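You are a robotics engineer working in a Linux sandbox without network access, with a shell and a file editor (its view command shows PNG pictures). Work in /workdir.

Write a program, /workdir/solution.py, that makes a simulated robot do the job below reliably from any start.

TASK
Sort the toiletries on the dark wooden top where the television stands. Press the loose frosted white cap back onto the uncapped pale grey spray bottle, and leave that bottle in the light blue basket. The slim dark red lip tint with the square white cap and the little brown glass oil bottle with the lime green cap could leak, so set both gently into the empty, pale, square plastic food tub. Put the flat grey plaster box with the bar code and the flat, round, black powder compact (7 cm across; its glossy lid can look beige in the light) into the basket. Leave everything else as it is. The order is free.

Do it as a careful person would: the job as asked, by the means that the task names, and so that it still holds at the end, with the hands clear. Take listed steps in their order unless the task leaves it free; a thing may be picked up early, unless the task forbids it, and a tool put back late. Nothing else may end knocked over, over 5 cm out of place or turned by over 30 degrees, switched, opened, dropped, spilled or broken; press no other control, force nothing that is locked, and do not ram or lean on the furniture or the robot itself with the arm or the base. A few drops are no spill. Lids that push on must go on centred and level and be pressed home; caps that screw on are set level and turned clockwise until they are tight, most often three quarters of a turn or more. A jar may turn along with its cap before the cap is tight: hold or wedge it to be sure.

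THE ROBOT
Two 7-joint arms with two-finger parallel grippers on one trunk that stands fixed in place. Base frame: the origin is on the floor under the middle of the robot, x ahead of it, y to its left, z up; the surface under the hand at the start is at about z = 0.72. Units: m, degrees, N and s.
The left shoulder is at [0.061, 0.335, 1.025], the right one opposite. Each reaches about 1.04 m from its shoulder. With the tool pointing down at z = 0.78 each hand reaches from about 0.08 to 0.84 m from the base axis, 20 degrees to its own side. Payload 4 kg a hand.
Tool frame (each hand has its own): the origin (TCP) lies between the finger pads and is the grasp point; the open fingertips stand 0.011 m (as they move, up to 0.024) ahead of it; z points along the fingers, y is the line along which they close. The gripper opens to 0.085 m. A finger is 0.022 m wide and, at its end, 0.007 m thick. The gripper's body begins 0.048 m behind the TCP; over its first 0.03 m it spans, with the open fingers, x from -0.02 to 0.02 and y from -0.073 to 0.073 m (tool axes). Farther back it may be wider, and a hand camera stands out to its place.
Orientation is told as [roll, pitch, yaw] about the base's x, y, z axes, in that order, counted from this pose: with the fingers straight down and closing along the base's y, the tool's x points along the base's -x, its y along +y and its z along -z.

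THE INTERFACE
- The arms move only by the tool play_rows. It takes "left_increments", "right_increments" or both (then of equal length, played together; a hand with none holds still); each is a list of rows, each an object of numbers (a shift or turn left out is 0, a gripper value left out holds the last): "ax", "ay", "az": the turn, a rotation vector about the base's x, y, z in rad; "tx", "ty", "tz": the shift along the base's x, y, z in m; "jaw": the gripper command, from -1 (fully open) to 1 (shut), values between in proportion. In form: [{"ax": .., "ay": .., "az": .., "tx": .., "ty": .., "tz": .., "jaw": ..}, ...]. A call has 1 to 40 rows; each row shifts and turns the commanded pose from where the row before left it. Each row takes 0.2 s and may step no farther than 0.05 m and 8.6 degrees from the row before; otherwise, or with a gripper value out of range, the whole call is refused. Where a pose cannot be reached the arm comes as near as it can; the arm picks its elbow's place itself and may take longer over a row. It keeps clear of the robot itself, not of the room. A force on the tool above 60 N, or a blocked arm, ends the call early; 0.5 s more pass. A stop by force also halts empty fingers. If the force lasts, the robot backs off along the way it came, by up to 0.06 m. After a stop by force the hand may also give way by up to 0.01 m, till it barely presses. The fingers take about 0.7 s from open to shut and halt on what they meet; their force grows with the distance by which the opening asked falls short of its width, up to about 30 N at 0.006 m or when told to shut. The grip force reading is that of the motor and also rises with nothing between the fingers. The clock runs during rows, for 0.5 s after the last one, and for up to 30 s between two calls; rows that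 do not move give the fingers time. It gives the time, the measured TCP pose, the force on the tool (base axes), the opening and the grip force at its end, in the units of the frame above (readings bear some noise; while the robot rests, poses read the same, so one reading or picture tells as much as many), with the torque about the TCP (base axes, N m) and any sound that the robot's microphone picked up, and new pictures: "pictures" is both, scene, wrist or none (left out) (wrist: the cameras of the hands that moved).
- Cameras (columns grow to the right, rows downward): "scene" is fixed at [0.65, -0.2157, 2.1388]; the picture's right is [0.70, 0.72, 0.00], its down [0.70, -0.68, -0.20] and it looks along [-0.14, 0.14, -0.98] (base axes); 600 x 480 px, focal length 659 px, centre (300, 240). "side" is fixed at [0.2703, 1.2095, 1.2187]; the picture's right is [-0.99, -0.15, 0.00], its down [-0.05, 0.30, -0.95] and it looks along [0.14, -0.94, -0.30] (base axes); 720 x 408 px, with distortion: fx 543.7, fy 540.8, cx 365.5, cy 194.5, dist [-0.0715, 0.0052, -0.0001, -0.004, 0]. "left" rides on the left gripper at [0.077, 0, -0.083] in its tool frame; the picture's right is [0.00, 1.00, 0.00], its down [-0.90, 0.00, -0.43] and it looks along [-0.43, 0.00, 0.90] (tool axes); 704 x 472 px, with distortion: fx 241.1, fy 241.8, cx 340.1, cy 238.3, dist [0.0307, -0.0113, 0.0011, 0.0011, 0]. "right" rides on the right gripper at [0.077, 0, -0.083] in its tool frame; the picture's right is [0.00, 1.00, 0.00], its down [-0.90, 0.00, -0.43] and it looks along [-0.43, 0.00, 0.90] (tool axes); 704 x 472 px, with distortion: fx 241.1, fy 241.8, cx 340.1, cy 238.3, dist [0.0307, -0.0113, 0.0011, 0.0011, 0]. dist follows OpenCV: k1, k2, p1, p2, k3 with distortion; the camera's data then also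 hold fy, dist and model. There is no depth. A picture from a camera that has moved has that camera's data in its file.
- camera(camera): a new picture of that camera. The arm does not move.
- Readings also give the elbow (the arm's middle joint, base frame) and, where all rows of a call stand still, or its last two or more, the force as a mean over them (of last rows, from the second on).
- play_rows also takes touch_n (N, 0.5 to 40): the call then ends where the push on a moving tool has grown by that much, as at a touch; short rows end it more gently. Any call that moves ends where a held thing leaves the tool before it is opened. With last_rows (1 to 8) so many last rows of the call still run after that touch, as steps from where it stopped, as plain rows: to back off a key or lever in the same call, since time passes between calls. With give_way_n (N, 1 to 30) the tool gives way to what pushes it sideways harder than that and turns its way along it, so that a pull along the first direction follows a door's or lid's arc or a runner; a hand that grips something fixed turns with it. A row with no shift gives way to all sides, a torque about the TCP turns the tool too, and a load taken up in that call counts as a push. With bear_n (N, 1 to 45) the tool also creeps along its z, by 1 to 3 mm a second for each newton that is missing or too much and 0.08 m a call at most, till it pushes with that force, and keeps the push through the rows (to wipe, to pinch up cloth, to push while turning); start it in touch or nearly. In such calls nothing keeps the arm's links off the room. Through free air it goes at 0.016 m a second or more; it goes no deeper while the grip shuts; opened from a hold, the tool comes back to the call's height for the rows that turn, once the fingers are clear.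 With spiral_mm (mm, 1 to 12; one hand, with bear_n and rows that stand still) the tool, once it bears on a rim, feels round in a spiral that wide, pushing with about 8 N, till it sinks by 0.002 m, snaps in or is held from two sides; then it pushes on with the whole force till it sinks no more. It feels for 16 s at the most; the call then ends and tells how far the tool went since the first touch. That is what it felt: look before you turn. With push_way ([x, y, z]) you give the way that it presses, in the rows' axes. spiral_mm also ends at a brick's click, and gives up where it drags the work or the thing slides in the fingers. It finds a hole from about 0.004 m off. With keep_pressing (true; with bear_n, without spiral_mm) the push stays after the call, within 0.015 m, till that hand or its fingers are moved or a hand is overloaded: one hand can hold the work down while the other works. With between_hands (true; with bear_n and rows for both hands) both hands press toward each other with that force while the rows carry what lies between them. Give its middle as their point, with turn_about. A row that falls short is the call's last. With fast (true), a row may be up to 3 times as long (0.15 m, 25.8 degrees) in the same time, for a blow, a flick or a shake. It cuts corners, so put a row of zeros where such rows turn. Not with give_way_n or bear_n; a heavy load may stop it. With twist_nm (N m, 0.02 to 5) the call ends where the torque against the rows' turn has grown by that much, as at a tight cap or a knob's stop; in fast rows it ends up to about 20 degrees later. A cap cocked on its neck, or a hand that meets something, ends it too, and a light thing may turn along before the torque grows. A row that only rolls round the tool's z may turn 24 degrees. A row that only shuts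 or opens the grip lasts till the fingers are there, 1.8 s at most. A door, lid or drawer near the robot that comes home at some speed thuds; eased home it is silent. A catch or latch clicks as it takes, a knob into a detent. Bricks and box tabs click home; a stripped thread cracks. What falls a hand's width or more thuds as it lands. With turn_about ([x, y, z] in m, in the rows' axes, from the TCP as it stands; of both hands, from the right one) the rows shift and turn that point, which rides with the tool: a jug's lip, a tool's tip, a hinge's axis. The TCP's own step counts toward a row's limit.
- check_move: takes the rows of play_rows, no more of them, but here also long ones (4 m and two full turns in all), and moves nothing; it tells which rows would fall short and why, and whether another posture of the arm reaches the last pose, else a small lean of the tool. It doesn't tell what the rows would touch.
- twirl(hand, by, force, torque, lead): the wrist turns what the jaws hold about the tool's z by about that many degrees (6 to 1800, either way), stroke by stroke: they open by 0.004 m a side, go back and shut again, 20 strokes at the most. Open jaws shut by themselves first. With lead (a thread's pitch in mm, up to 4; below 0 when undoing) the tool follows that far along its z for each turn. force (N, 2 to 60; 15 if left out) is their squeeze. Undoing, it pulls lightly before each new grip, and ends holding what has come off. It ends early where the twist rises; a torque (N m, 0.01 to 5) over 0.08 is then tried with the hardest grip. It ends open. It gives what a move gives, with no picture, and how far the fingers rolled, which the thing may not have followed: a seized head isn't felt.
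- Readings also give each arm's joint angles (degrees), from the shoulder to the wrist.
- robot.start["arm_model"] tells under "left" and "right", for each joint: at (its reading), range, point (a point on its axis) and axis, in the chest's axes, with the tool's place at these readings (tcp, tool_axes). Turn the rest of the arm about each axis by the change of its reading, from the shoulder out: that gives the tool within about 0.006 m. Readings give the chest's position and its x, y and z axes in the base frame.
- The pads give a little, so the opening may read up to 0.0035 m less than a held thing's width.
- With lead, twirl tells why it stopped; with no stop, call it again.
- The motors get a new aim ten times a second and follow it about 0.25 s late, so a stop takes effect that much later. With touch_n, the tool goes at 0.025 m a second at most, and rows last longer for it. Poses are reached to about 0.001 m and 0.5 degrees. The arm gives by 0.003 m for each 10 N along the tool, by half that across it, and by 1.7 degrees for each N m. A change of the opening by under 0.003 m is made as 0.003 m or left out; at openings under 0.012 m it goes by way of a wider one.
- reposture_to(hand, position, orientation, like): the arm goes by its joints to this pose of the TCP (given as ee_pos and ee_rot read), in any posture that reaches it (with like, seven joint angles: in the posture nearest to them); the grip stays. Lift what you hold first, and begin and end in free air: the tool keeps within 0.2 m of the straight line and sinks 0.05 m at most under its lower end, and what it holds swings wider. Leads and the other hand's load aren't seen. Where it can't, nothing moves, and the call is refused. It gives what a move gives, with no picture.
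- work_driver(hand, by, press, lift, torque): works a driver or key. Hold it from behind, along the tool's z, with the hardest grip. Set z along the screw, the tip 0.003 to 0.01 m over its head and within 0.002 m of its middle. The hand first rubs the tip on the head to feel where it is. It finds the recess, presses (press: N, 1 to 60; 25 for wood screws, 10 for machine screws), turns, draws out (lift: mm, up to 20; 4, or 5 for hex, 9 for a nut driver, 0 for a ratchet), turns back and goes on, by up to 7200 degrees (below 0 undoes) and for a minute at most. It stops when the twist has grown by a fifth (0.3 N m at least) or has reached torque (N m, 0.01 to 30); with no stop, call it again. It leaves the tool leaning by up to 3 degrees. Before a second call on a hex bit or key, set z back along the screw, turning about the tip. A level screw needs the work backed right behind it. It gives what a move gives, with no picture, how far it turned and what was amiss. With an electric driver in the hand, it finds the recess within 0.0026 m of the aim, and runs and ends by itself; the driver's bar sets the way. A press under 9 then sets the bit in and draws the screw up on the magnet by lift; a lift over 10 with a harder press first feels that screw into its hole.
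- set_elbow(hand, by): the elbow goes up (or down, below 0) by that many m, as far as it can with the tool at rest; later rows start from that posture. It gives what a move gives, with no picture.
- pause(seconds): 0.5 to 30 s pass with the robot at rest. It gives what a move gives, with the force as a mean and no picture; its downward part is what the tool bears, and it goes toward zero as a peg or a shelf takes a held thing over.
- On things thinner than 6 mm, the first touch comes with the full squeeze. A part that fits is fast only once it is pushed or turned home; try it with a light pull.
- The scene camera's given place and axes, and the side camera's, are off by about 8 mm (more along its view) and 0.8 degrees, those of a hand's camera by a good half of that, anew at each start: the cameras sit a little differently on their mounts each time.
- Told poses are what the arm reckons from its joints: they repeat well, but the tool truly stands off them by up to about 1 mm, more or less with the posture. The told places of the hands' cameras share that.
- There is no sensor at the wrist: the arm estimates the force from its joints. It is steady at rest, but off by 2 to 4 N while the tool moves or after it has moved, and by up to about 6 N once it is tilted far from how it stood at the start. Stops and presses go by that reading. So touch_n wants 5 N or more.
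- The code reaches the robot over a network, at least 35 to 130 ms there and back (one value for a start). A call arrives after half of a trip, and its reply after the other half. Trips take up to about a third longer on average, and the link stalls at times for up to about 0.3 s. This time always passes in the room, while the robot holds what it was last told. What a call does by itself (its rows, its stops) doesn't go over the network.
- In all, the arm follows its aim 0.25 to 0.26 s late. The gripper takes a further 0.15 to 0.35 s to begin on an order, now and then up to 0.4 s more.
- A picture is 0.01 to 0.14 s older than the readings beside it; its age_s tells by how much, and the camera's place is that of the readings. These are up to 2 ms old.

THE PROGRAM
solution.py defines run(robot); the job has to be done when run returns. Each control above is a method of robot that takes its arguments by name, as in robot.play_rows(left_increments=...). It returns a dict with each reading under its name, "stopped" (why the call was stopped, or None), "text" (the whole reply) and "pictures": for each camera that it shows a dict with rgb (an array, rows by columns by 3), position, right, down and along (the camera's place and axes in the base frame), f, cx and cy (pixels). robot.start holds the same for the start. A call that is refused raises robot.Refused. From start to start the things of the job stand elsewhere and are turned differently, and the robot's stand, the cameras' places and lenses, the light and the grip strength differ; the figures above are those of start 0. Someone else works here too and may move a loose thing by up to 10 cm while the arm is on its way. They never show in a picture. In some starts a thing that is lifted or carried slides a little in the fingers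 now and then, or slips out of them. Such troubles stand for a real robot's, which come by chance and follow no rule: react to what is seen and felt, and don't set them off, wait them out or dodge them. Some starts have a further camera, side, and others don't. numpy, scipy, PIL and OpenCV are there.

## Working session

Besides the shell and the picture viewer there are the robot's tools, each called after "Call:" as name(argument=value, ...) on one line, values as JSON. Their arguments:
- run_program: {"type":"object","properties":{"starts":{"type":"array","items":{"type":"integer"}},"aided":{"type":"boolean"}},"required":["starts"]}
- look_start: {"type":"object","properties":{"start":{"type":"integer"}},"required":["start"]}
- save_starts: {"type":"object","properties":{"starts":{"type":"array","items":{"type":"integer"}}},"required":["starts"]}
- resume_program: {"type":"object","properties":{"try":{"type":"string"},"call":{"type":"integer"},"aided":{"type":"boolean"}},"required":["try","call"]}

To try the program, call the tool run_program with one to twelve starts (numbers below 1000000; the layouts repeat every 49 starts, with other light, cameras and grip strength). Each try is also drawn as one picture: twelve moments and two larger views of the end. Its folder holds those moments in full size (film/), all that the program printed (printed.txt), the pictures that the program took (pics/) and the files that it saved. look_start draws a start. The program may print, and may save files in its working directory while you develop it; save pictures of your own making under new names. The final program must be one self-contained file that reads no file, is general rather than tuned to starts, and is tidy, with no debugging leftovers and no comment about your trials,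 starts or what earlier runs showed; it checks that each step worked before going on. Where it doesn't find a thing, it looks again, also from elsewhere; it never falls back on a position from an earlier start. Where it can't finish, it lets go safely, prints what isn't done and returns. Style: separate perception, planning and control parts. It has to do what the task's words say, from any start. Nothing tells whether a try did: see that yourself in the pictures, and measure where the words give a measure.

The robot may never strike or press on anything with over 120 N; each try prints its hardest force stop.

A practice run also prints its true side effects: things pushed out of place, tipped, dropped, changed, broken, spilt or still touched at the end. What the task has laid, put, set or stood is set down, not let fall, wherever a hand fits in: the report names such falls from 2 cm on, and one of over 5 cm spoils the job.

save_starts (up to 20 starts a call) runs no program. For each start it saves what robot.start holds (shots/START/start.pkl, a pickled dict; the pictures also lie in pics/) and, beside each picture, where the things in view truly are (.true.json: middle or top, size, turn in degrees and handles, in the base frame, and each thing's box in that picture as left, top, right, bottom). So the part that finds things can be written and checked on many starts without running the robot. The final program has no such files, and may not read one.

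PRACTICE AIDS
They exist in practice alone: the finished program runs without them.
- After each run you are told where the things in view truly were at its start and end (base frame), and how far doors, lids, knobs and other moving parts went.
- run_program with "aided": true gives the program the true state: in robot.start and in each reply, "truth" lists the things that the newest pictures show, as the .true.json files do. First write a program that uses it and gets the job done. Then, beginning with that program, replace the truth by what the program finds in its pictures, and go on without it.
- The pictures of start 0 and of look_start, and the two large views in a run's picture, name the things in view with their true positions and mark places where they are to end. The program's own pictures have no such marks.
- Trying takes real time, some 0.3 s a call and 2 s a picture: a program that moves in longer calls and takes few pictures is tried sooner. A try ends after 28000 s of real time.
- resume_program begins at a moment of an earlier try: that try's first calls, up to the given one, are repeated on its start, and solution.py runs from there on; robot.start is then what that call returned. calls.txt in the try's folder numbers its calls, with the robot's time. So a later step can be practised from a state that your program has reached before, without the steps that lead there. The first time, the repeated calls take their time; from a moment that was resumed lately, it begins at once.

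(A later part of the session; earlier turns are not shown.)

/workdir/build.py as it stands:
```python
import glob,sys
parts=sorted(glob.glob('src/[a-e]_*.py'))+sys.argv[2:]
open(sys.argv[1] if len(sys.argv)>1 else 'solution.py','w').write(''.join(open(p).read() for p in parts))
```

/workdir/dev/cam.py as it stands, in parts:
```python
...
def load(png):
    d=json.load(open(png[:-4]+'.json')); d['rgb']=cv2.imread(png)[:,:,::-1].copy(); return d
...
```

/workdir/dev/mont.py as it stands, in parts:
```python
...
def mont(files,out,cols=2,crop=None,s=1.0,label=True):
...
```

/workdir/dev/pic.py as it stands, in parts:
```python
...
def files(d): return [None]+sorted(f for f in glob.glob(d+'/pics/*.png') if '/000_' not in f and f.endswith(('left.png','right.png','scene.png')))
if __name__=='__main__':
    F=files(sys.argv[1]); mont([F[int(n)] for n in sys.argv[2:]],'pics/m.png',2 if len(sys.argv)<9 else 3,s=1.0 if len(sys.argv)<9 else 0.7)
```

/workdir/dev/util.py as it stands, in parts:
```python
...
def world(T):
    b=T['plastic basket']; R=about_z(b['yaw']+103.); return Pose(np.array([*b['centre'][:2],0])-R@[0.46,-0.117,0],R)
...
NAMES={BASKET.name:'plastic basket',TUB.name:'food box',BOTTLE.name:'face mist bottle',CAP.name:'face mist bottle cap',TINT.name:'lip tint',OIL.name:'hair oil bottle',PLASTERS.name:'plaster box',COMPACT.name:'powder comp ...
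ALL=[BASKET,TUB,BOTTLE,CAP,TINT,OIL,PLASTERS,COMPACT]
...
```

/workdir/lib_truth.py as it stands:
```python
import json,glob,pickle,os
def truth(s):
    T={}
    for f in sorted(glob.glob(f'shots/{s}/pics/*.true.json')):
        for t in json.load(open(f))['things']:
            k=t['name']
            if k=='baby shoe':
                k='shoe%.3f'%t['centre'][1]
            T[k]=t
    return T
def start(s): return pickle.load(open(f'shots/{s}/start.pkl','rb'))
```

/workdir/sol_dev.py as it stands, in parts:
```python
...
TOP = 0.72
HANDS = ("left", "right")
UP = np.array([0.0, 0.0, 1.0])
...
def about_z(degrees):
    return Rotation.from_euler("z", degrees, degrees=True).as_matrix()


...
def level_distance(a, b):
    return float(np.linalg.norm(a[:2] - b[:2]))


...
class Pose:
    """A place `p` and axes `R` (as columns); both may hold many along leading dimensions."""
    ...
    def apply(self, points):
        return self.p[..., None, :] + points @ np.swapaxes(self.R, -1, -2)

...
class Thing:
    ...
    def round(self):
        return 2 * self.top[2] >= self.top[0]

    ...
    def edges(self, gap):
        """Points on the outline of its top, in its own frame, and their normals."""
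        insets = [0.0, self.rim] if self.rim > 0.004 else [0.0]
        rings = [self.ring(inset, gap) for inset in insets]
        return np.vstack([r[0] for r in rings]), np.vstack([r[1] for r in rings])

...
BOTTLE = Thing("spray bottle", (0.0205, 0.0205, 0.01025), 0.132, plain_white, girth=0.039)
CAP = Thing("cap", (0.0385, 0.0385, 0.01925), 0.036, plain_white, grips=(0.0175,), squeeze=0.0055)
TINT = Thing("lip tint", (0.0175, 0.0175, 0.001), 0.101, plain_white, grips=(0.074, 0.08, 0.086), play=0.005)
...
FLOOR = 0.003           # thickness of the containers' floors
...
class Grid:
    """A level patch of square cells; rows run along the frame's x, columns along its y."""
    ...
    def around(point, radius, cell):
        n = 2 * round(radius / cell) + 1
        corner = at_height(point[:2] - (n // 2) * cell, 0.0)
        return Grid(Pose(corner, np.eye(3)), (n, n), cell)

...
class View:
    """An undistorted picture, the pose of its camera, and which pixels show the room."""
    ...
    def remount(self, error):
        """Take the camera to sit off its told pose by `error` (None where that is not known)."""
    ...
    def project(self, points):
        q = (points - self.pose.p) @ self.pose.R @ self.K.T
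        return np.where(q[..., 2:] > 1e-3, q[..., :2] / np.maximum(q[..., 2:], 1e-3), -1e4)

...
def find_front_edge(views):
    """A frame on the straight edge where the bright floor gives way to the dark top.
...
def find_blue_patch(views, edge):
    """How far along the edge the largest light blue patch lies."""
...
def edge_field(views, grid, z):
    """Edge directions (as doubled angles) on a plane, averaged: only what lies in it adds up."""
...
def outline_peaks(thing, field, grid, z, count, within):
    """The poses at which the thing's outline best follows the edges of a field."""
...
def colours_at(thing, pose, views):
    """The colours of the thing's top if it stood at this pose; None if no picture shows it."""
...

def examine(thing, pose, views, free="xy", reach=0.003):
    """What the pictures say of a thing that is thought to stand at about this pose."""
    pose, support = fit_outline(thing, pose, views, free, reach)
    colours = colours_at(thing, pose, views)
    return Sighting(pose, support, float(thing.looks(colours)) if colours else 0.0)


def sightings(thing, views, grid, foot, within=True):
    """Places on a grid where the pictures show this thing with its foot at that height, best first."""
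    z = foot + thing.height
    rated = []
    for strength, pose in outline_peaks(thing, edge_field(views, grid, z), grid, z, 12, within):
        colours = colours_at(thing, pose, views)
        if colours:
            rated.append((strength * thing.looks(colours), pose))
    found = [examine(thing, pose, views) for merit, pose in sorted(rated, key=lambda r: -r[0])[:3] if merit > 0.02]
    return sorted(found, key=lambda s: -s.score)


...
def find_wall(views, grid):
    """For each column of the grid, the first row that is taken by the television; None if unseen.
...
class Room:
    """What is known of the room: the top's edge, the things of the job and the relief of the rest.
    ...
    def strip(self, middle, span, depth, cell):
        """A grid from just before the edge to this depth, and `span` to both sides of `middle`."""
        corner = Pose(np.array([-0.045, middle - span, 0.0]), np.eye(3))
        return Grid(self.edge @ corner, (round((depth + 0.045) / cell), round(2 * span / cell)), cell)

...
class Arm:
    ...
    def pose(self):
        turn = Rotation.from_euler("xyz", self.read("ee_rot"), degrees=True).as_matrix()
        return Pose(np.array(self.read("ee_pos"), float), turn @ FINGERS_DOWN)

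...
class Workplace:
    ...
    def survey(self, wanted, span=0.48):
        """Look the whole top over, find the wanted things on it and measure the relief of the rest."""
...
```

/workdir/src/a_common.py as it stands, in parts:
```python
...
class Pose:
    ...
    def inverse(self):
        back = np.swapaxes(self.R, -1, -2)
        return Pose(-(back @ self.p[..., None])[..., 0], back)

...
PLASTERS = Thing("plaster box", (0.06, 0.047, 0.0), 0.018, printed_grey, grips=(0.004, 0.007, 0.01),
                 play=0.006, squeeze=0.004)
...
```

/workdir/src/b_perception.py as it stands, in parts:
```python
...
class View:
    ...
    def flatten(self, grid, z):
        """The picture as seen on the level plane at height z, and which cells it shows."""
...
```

View /workdir/runs/015_start4/film.png

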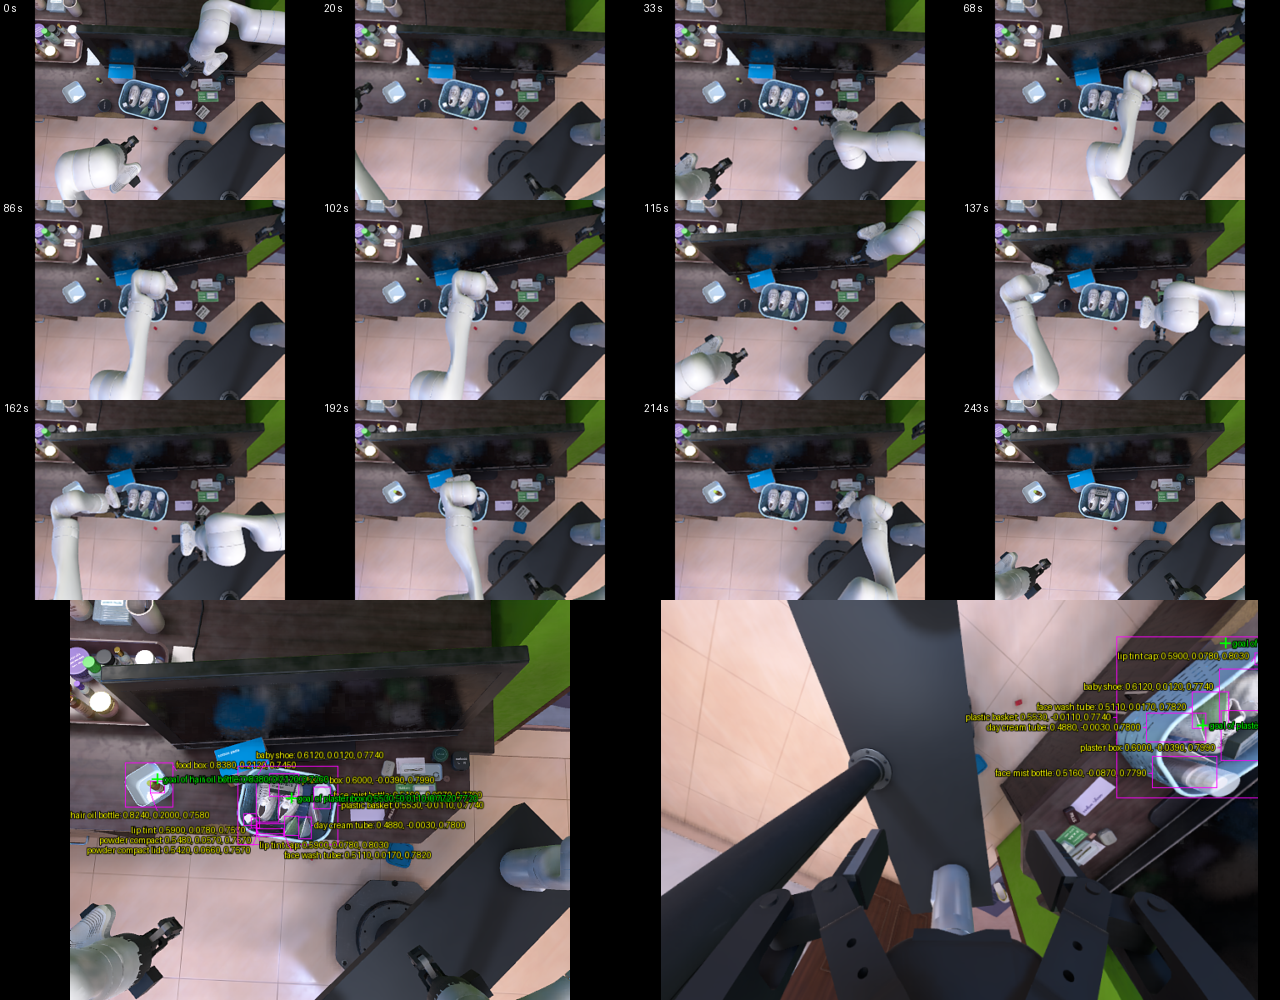

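```bash
cd /workdir && cat >> dev/util.py <<'E'
from dev.pic import files
def views_of(d,idx,opening=0.085):
    M=pickle.load(open(d+'/meta.pkl','rb')); F=files(d); V=[]
    for i in idx:
        m=M['meta'][i-1]; v=View(m['side'],load(F[i]),m.get('opening') or opening)
        e=M['errors'].get(m['side']); v.remount(Pose(*e) if e else None); V.append(v)
    return V
def true_poses(d):
    s=int(d.split('start')[1])%49; T=truth(s); W=world(T); P={}
    for t in ALL:
        k=NAMES[t.name]
        P[t]=Pose(np.array([*T[k]['centre'][:2],TOP+0.003*(t in(BOTTLE,TINT))]),about_z(float(T[k]['yaw']))) if k in T else W@Pose(np.array([0.52,-0.29,TOP]),np.eye(3)) if t is CAP else None
    return P,W
E
python build.py sol_dev.py; cat > dev/tmp.py <<'E'
from dev.util import *
ims=[]
for s in (1,14,41,4):
    d=f'runs/015_start{s}'; n=len(files(d))-1 if s!=4 else 16; V=views_of(d,range(1,n+1)); P,W=true_poses(d); p=P[BOTTLE]
    g=Grid.around(p.p,0.5,0.0015); z=TOP+0.0015+BOTTLE.height
    pk=outline_peaks(BOTTLE,edge_field(V,g,z),g,z,40,True)
    print(s,n,[(i,round(float(a),2)) for i,(a,q) in enumerate(pk) if level_distance(q.p,p.p)<0.005],round(float(pk[0][0]),2))
    print('  ',[(np.round((x.pose.p-p.p)[:2]*1000),round(x.support,2),x.likeness) for x in sightings(BOTTLE,V,g,TOP+0.0015)])
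    x=examine(BOTTLE,p,V); print('  ',x.support,x.likeness,colours_at(BOTTLE,p,V))
    for v in sorted(V,key=lambda v:np.linalg.norm(v.pose.p-p.p))[:6]:
        c=v.project(p.p[None]+BOTTLE.height*UP)[0].astype(int); im=cv2.resize(cv2.getRectSubPix(v.rgb[:,:,::-1].copy(),(80,80),tuple(map(float,c))),None,fx=3,fy=3,interpolation=cv2.INTER_CUBIC)
        for q in v.project(p.apply(BOTTLE.edges(0.004)[0])): cv2.circle(im,tuple(((q-c+39.5)*3+1).astype(int).tolist()),1,(0,0,255),-1)
        ims.append(im)
mont(ims,'pics/m.png',6)
E
python -m dev.tmp
```

```text
1 17 [(0, 0.58)] 0.58
   [(array([0., 0.]), 0.43, 1.0), (array([232., 376.]), 0.19, 0.8829458236694336)]
   0.7546995672048707 1.0 Colours(red=np.float64(0.01870107650756836), blue=np.float64(0.05630207061767578), light=np.float64(0.18235373497009277), contrast=np.float64(0.5169403553009033), spread=np.float64(0.05490114688873282))
14 16 [(0, 0.54)] 0.54
   [(array([1., 1.]), 0.41, 1.0), (array([253., 409.]), 0.39, 0.8845782279968262), (array([-252.,    8.]), 0.25, 0.8540871620178223)]
   0.6352743053397151 1.0 Colours(red=np.float64(0.057633161544799805), blue=np.float64(0.017322540283203125), light=np.float64(0.23491895198822021), contrast=np.float64(0.4780226945877075), spread=np.float64(0.025525903701782315))
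41 17 [(0, 0.56)] 0.56
   [(array([1., 2.]), 0.38, 1.0), (array([-291.,  -47.]), 0.32, 1.0), (array([-192.,  122.]), 0.26, 1.0)]
   0.5600259697537484 1.0 Colours(red=np.float64(0.044068336486816406), blue=np.float64(0.020986557006835938), light=np.float64(0.24547052383422852), contrast=np.float64(0.49976038932800293), spread=np.float64(0.03879017829895037))
4 16 [(0, 0.54)] 0.54
   [(array([ 1., -2.]), 0.5, 1.0), (array([-147.,  174.]), 0.25, 1.0), (array([265., 415.]), 0.2, 0.31408071517944336)]
   0.7439380426735398 1.0 Colours(red=np.float64(0.00043201446533203125), blue=np.float64(0.00089263916015625), light=np.float64(0.19754743576049805), contrast=np.float64(0.5340662002563477), spread=np.float64(0.01563963890075737))
```

View /workdir/pics/m.png

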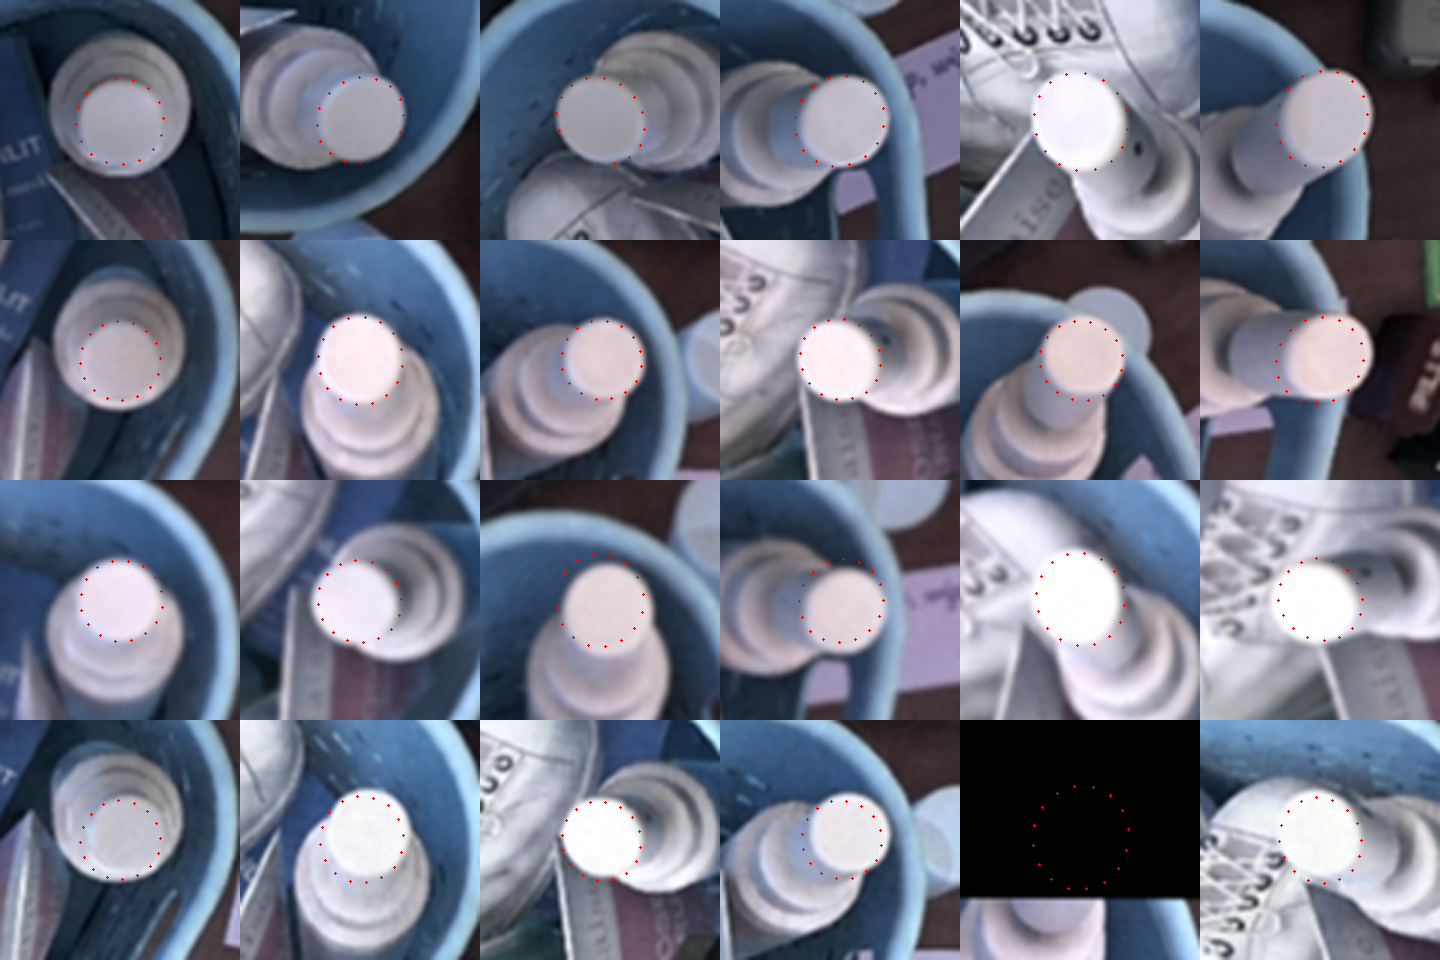

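```bash
cd /workdir && python - <<'E'
from dev.ed import *
sub(B,'''    found = [examine(thing, pose, views) for merit, pose in sorted(rated, key=lambda r: -r[0])[:3] if merit > 0.02]
    return sorted(found, key=lambda s: -s.score)
''','''    found = [examine(thing, pose, views_of(pose.p, views), "xyz")
             for merit, pose in sorted(rated, key=lambda r: -r[0])[:3] if merit > 0.02]
    return sorted((s for s in found if abs(s.pose.p[2] - foot) < 0.006), key=lambda s: -s.score)
''')
sub(B,'def examine(','''def views_of(point, views):
    """The views by the camera that came nearest to the point: one camera agrees best with itself."""
    nearest = sorted(views, key=lambda view: np.linalg.norm(view.pose.p - point))[:5]
    camera = max(HANDS, key=lambda side: sum(view.camera == side for view in nearest))
    return [view for view in views if view.camera == camera]


def examine(''')
E
python build.py sol_dev.py; cat > dev/det_test.py <<'E'
from dev.util import *
for d in sys.argv[1:]:
    if '013' in d: V=survey(d)[0]
    else:
        M=pickle.load(open(d+'/meta.pkl','rb'))['meta']; n=1
        while n<len(M) and M[n]['call']-M[n-1]['call']<9 and n<17: n+=1
        V=views_of(d,range(1,min(n,16 if d.endswith('t4') else 99)+1))
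    P,W=true_poses(d); e=find_front_edge(V); m=find_blue_patch(V,e); room=Room(e)
    g=room.strip(m,0.7,0.38,0.0015); wall=find_wall(V,room.strip(m,0.7,0.38,0.003))
    within=np.arange(g.shape[0])[:,None]<2*np.resize(wall.repeat(2),g.shape[1])-8
    out=[]
    for th in ALL[1:]:
        S=sightings(th,V,g,TOP+FLOOR/2,within)
        if P[th] is None: P[th]=S[0].pose
        t=[s for s in S if level_distance(s.pose.p,P[th].p)<0.006]; f=[s for s in S if level_distance(s.pose.p,P[th].p)>=0.006]
        out.append('%s %s/%s'%(th.name[:4],'%.2f(%+.1f)'%(t[0].score,1000*(t[0].pose.p[2]-P[th].p[2])) if t else '----','%.2f'%f[0].score if f else '-'))
    print(d[5:],len(V),'  '.join(out))
E
sed -i 's/^def views_of(d,idx/def run_views(d,idx/' dev/util.py; sed -i 's/V=views_of(d,/V=run_views(d,/' dev/det_test.py
(python -m dev.det_test runs/013_* & python -m dev.det_test runs/015_* ; wait)
```

```text
015_start1 17 tub 0.98(+0.1)/0.31  spra 0.88(+1.0)/-  cap 0.99(+0.2)/0.12  lip  0.99(+2.3)/0.41  oil  0.99(+1.1)/-  plas 0.98(+2.3)/0.72  powd 0.78(+0.0)/0.32
015_start12 17 tub 0.87(+0.4)/0.32  spra 0.88(+0.5)/0.40  cap 0.94(-1.5)/0.09  lip  0.86(-0.1)/0.04  oil  0.84(+1.4)/-  plas 0.94(+0.9)/0.64  powd 0.78(+0.6)/0.32
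015_start14 16 tub 1.00(+1.2)/0.39  spra 0.86(+1.2)/0.10  cap 1.00(+0.2)/0.12  lip  0.98(-0.2)/-  oil  1.00(+1.9)/-  plas 0.97(+1.3)/0.70  powd 0.78(+2.2)/0.32
015_start35 17 tub 1.00(-0.2)/0.33  spra 0.94(+1.3)/0.34  cap 1.00(+0.5)/0.08  lip  0.98(+0.5)/0.06  oil  1.00(+1.3)/-  plas 0.98(+2.1)/0.67  powd 0.81(+0.4)/0.30
015_start4 16 tub 0.97(+0.4)/0.36  spra 0.84(+1.5)/0.39  cap 0.97(+0.2)/0.12  lip  0.94(+0.3)/-  oil  1.00(+1.5)/-  plas 0.97(+1.4)/0.74  powd 0.79(+0.9)/0.37
015_start41 17 tub 0.98(+0.9)/0.36  spra 0.82(+0.9)/0.05  cap 1.00(+0.0)/0.14  lip  0.95(-0.3)/0.50  oil  0.99(+1.1)/-  plas 0.96(+0.6)/0.63  powd 0.68(+2.1)/0.37
013_start1 19 tub 0.93(-0.2)/0.40  spra 0.90(+0.5)/0.26  cap 0.91(-0.5)/0.14  lip  0.88(+0.0)/-  oil  0.96(+0.9)/-  plas 0.96(+1.8)/0.66  powd 0.84(+0.6)/0.31
013_start12 19 tub 0.98(-1.6)/0.35  spra 0.87(-0.5)/-  cap 0.94(-1.0)/-  lip  0.89(-1.2)/-  oil  0.96(-0.5)/-  plas 0.99(+0.8)/0.66  powd 0.83(-1.5)/0.31
013_start14 18 tub 0.99(+1.0)/0.27  spra 0.88(-0.5)/-  cap 0.97(-1.1)/0.12  lip  0.89(+0.6)/0.60  oil  0.98(+2.0)/-  plas 0.98(+0.5)/0.72  powd 0.80(+1.7)/0.30
013_start35 19 tub 1.00(-0.4)/0.40  spra 0.93(+0.6)/-  cap 0.94(+0.3)/0.09  lip  0.91(+0.8)/-  oil  1.00(+1.0)/-  plas 0.98(+1.6)/0.65  powd 0.80(+0.4)/0.31
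013_start4 18 tub 0.96(+0.5)/0.36  spra 0.89(+0.3)/0.01  cap 0.92(-0.3)/-  lip  0.88(+0.7)/-  oil  0.99(+1.4)/-  plas 0.99(+1.0)/0.70  powd 0.77(+1.5)/0.33
013_start41 18 tub 0.99(+0.6)/0.35  spra 0.87(+0.1)/0.13  cap 0.96(-0.3)/0.09  lip  0.94(+0.2)/-  oil  0.99(+0.7)/-  plas 0.95(+1.0)/0.68  powd 0.72(+0.4)/0.30
```

```bash
cd /workdir && cat > dev/tmp.py <<'E'
from dev.util import *
ims=[]
for s in (1,14,41,4,35,12):
    d=f'runs/015_start{s}'; V=run_views(d,range(1,17)); P,W=true_poses(d); p=P[PLASTERS]
    g=Grid.around(p.p,0.2,0.0015)
    for x in sightings(PLASTERS,V,g,TOP+0.0015)[:2]:
        own=views_of(x.pose.p,V); c=colours_at(PLASTERS,x.pose,own)
        print(s,np.round(W.inverse().apply(x.pose.p[None])[0],3),'%.2f %.2f'%(x.support,x.likeness),np.round([c.red,c.blue,c.light,c.contrast,c.spread],2))
        v=min(own,key=lambda v:np.linalg.norm(v.pose.p-x.pose.p)); gr=Grid(x.pose@Pose(np.array([-0.045,-0.04,0]),np.eye(3)),(225,200),0.0004)
        ims.append(np.uint8(np.clip((np.exp(v.flatten(gr,PLASTERS.height)[0])-20)*1.5,0,255))[:,:,::-1])
mont(ims,'pics/m.png',6)
E
python -m dev.tmp
```

```text
1 [ 0.421 -0.412  0.722] 0.98 1.00 [-0.    0.03 -0.4   0.72  0.51]
1 [ 0.505 -0.461  0.717] 0.72 1.00 [-0.06  0.08 -0.31  0.63  0.65]
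14 [ 0.422 -0.412  0.721] 0.98 1.00 [ 0.02  0.03 -0.32  0.78  0.45]
14 [ 0.507 -0.46   0.718] 0.70 1.00 [-0.01  0.06 -0.17  0.71  0.62]
41 [ 0.422 -0.41   0.721] 0.97 1.00 [-0.01  0.06 -0.27  0.75  0.42]
41 [ 0.507 -0.459  0.72 ] 0.67 1.00 [-0.03  0.08 -0.22  0.66  0.63]
4 [ 0.424 -0.413  0.721] 0.97 1.00 [-0.03  0.03 -0.3   0.76  0.5 ]
4 [ 0.508 -0.46   0.718] 0.72 1.00 [-0.07  0.06 -0.18  0.67  0.65]
35 [ 0.422 -0.414  0.722] 0.97 1.00 [ 0.03  0.06 -0.3   0.77  0.47]
35 [ 0.505 -0.466  0.721] 0.62 1.00 [-0.02  0.12 -0.3   0.61  0.65]
12 [ 0.422 -0.413  0.721] 0.97 1.00 [-0.02  0.04 -0.28  0.76  0.45]
12 [ 0.506 -0.462  0.72 ] 0.62 1.00 [-0.08  0.05 -0.21  0.68  0.62]
```

View /workdir/pics/m.png

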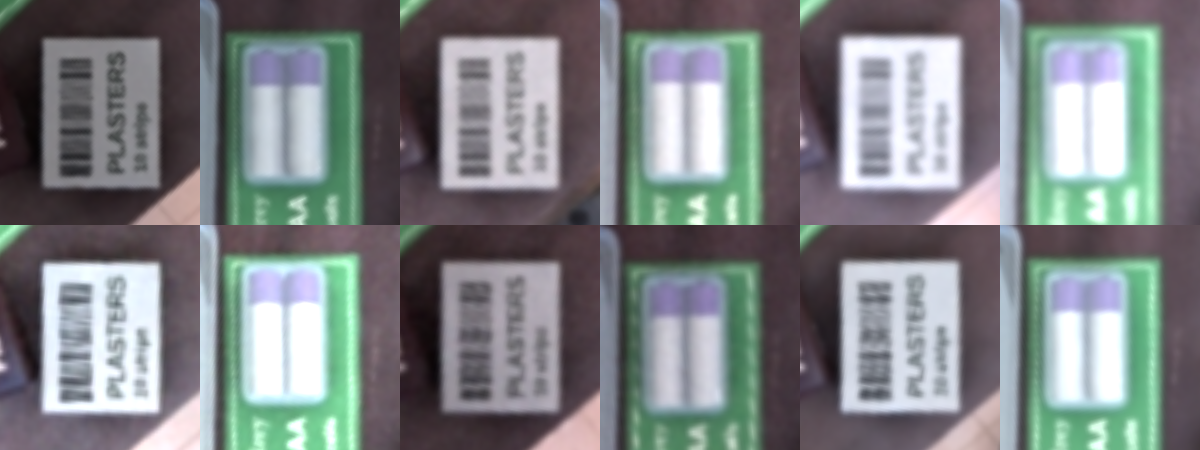

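```bash
cd /workdir && for s in 12 35; do grep -v "X#" runs/015_start$s/log.txt | cut -c1-140 | tail -24 | grep -v "confirm.*\(compact\|plaster\)"; done; python - <<'E'
import pickle
for s in (12,35):
    m=pickle.load(open(f'runs/015_start{s}/meta.pkl','rb'))['meta']
    for i,x in enumerate(m):
        if i>len(m)-15: print(s,i+1,x['side'],[(t['name'][:7],t['centre'],t.get('tilt')) for t in x['truth'] if t['name'] in('powder compact','plaster box') and t['centre'][2]>0.74])
E
```

```text
170.6   in hand#33 err [0.1, -0.3, -0.6] tilt 0
170.6 confirm#33 tub True 1.00 1.00 err [-0.3, -1.1, 0.0] tilt 0
174.5   lower 0.8438 False l [0.5315, 0.9081, 0.8432] h69 l16 q[-20, 60, -12] F[-0.2, 0.2, -0.3] o0.0180/18
177.0   lower 0.8118 True l [0.5307, 0.9085, 0.8319] h70 l16 q[-20, 58, -12] F[0.0, 0.2, 0.9] o0.0180/18
186.7   lower 0.7605 False l [0.4491, 0.6747, 0.7601] h20 l0 q[-11, 42, 31] F[0.3, 0.7, 1.1] o0.0835/0
188.5   lower 0.7398 False l [0.4486, 0.675, 0.7392] h20 l0 q[-11, 39, 31] F[-0.4, 0.4, 1.5] o0.0835/0
190.5   grip l [0.4486, 0.675, 0.7397] h20 l0 q[-11, 39, 31] F[-0.2, 0.1, 1.5] o0.0673/23
193.8   in hand#40 err [-0.2, 0.3, 0.5] tilt 1
193.8 confirm#40 basket True 0.89 1.00 err [0.4, -1.9, -0.0] tilt 0
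196.4   lower 0.8502 False l [0.4464, 0.4875, 0.8501] h-39 l0 q[4, 42, 58] F[0.0, -0.4, -0.2] o0.0673/23
200.2   lower 0.8182 False l [0.4458, 0.4879, 0.819] h-39 l0 q[4, 37, 58] F[0.4, -0.3, 1.1] o0.0673/24
217.9   lower 0.7654 False l [0.4224, 0.1364, 0.7649] h-130 l8 q[21, 32, 87] F[-1.2, -0.7, 1.0] o0.0725/0
219.7   lower 0.7424 False l [0.4225, 0.1362, 0.7425] h-130 l8 q[23, 29, 86] F[0.0, 0.4, 1.1] o0.0725/0
220.9   grip l [0.4222, 0.1363, 0.7425] h-130 l8 q[23, 29, 86] F[0.5, 0.8, 1.1] o0.0592/9
225.5   in hand#47 err [2.8, -0.9, 0.5] tilt 1
225.5 confirm#47 basket True 0.89 1.00 err [0.5, -1.7, -0.0] tilt 0
228.3   lower 0.8475 False l [0.5084, 0.4487, 0.8479] h-20 l8 q[-6, 37, 43] F[-0.6, -0.1, 1.0] o0.0592/8
232.2   lower 0.8155 False l [0.5089, 0.4494, 0.8165] h-20 l8 q[-6, 32, 43] F[1.8, 0.4, 2.4] o0.0597/9
187.2   lower 0.8451 False l [0.6574, 0.4285, 0.8455] h10 l8 q[-2, 49, 1] F[-0.4, 1.5, -0.2] o0.0179/26
190.0   lower 0.8131 True l [0.6582, 0.4281, 0.8336] h10 l8 q[-2, 48, 1] F[-0.9, 0.9, 1.5] o0.0179/26
201.7 search powder compact err [2.6, -0.7, -0.5] tilt 0
207.2   lower 0.7605 False l [0.7713, 0.2983, 0.7602] h29 l16 q[-3, 46, -35] F[-0.3, 1.8, -0.8] o0.0845/0
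210.1   lower 0.7400 False l [0.7711, 0.2991, 0.7401] h29 l16 q[-3, 44, -35] F[-0.3, 0.2, 0.9] o0.0845/0
212.2   grip l [0.7712, 0.299, 0.7408] h29 l16 q[-3, 44, -35] F[-0.8, 0.6, 3.1] o0.0675/32
216.7   in hand#45 err [1.1, 0.4, 2.8] tilt 0
216.7 confirm#45 basket True 0.95 1.00 err [2.2, -1.3, 0.0] tilt 0
219.7   lower 0.8511 False l [0.6438, -0.0525, 0.8509] h-59 l16 q[7, 51, 25] F[-0.6, -0.1, 0.5] o0.0672/31
223.7   lower 0.8191 False l [0.6438, -0.0527, 0.8194] h-59 l16 q[8, 48, 25] F[-1.4, 1.7, 2.0] o0.0672/32
237.7   lower 0.7654 False r [0.6234, -0.412, 0.7652] h50 l16 q[-14, 36, 77] F[0.0, 0.6, 0.0] o0.0720/0
240.6   lower 0.7436 False r [0.6221, -0.4124, 0.7433] h49 l16 q[-14, 33, 78] F[0.6, -1.0, -0.3] o0.0720/0
242.1   grip r [0.622, -0.4123, 0.7437] h49 l16 q[-14, 33, 78] F[1.0, -1.1, -0.1] o0.0592/9
246.1   in hand#52 err [-1.4, -0.6, 2.4] tilt 2
246.1 confirm#52 basket True 0.81 1.00 err [-0.4, -2.2, 0.0] tilt 0
250.3   lower 0.8453 False r [0.7119, -0.0952, 0.8447] h-10 l16 q[-17, 53, -23] F[0.9, -1.4, -2.2] o0.0592/9
253.9   lower 0.8133 True r [0.7121, -0.0954, 0.8228] h-10 l16 q[-17, 51, -23] F[1.9, -0.6, 0.2] o0.0592/9
12 37 left []
12 38 left []
12 39 left []
12 40 left [('powder ', [0.444, 0.488, 0.858], 1)]
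12 41 left [('powder ', [0.412, 0.478, 0.757], 90)]
12 42 left [('powder ', [0.412, 0.478, 0.757], 90)]
12 43 right [('powder ', [0.412, 0.478, 0.757], 90)]
12 44 left [('powder ', [0.412, 0.478, 0.757], 90)]
12 45 left [('powder ', [0.412, 0.478, 0.757], 90)]
12 46 left [('powder ', [0.412, 0.478, 0.757], 90)]
12 47 left [('powder ', [0.412, 0.478, 0.757], 90), ('plaster', [0.508, 0.449, 0.861], 1)]
12 48 left [('powder ', [0.412, 0.478, 0.757], 90), ('plaster', [0.513, 0.45, 0.792], 40)]
12 49 left [('powder ', [0.412, 0.478, 0.757], 90), ('plaster', [0.513, 0.45, 0.792], 40)]
12 50 right [('powder ', [0.412, 0.478, 0.757], 90), ('plaster', [0.513, 0.45, 0.792], 40)]
35 42 left []
35 43 left []
35 44 left []
35 45 left [('powder ', [0.642, -0.053, 0.855], 0)]
35 46 left [('powder ', [0.626, -0.054, 0.756], 71)]
35 47 left [('powder ', [0.626, -0.054, 0.756], 71)]
35 48 right [('powder ', [0.626, -0.054, 0.756], 71)]
35 49 right [('powder ', [0.626, -0.054, 0.756], 71)]
35 50 right [('powder ', [0.626, -0.054, 0.756], 71)]
35 51 right [('powder ', [0.626, -0.054, 0.756], 71)]
35 52 right [('powder ', [0.626, -0.054, 0.756], 71), ('plaster', [0.714, -0.091, 0.859], 2)]
35 53 right [('powder ', [0.626, -0.054, 0.756], 71), ('plaster', [0.716, -0.094, 0.801], 23)]
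35 54 left [('powder ', [0.626, -0.054, 0.756], 71), ('plaster', [0.716, -0.094, 0.801], 23)]
35 55 right [('powder ', [0.626, -0.054, 0.756], 71), ('plaster', [0.716, -0.094, 0.801], 23)]
```

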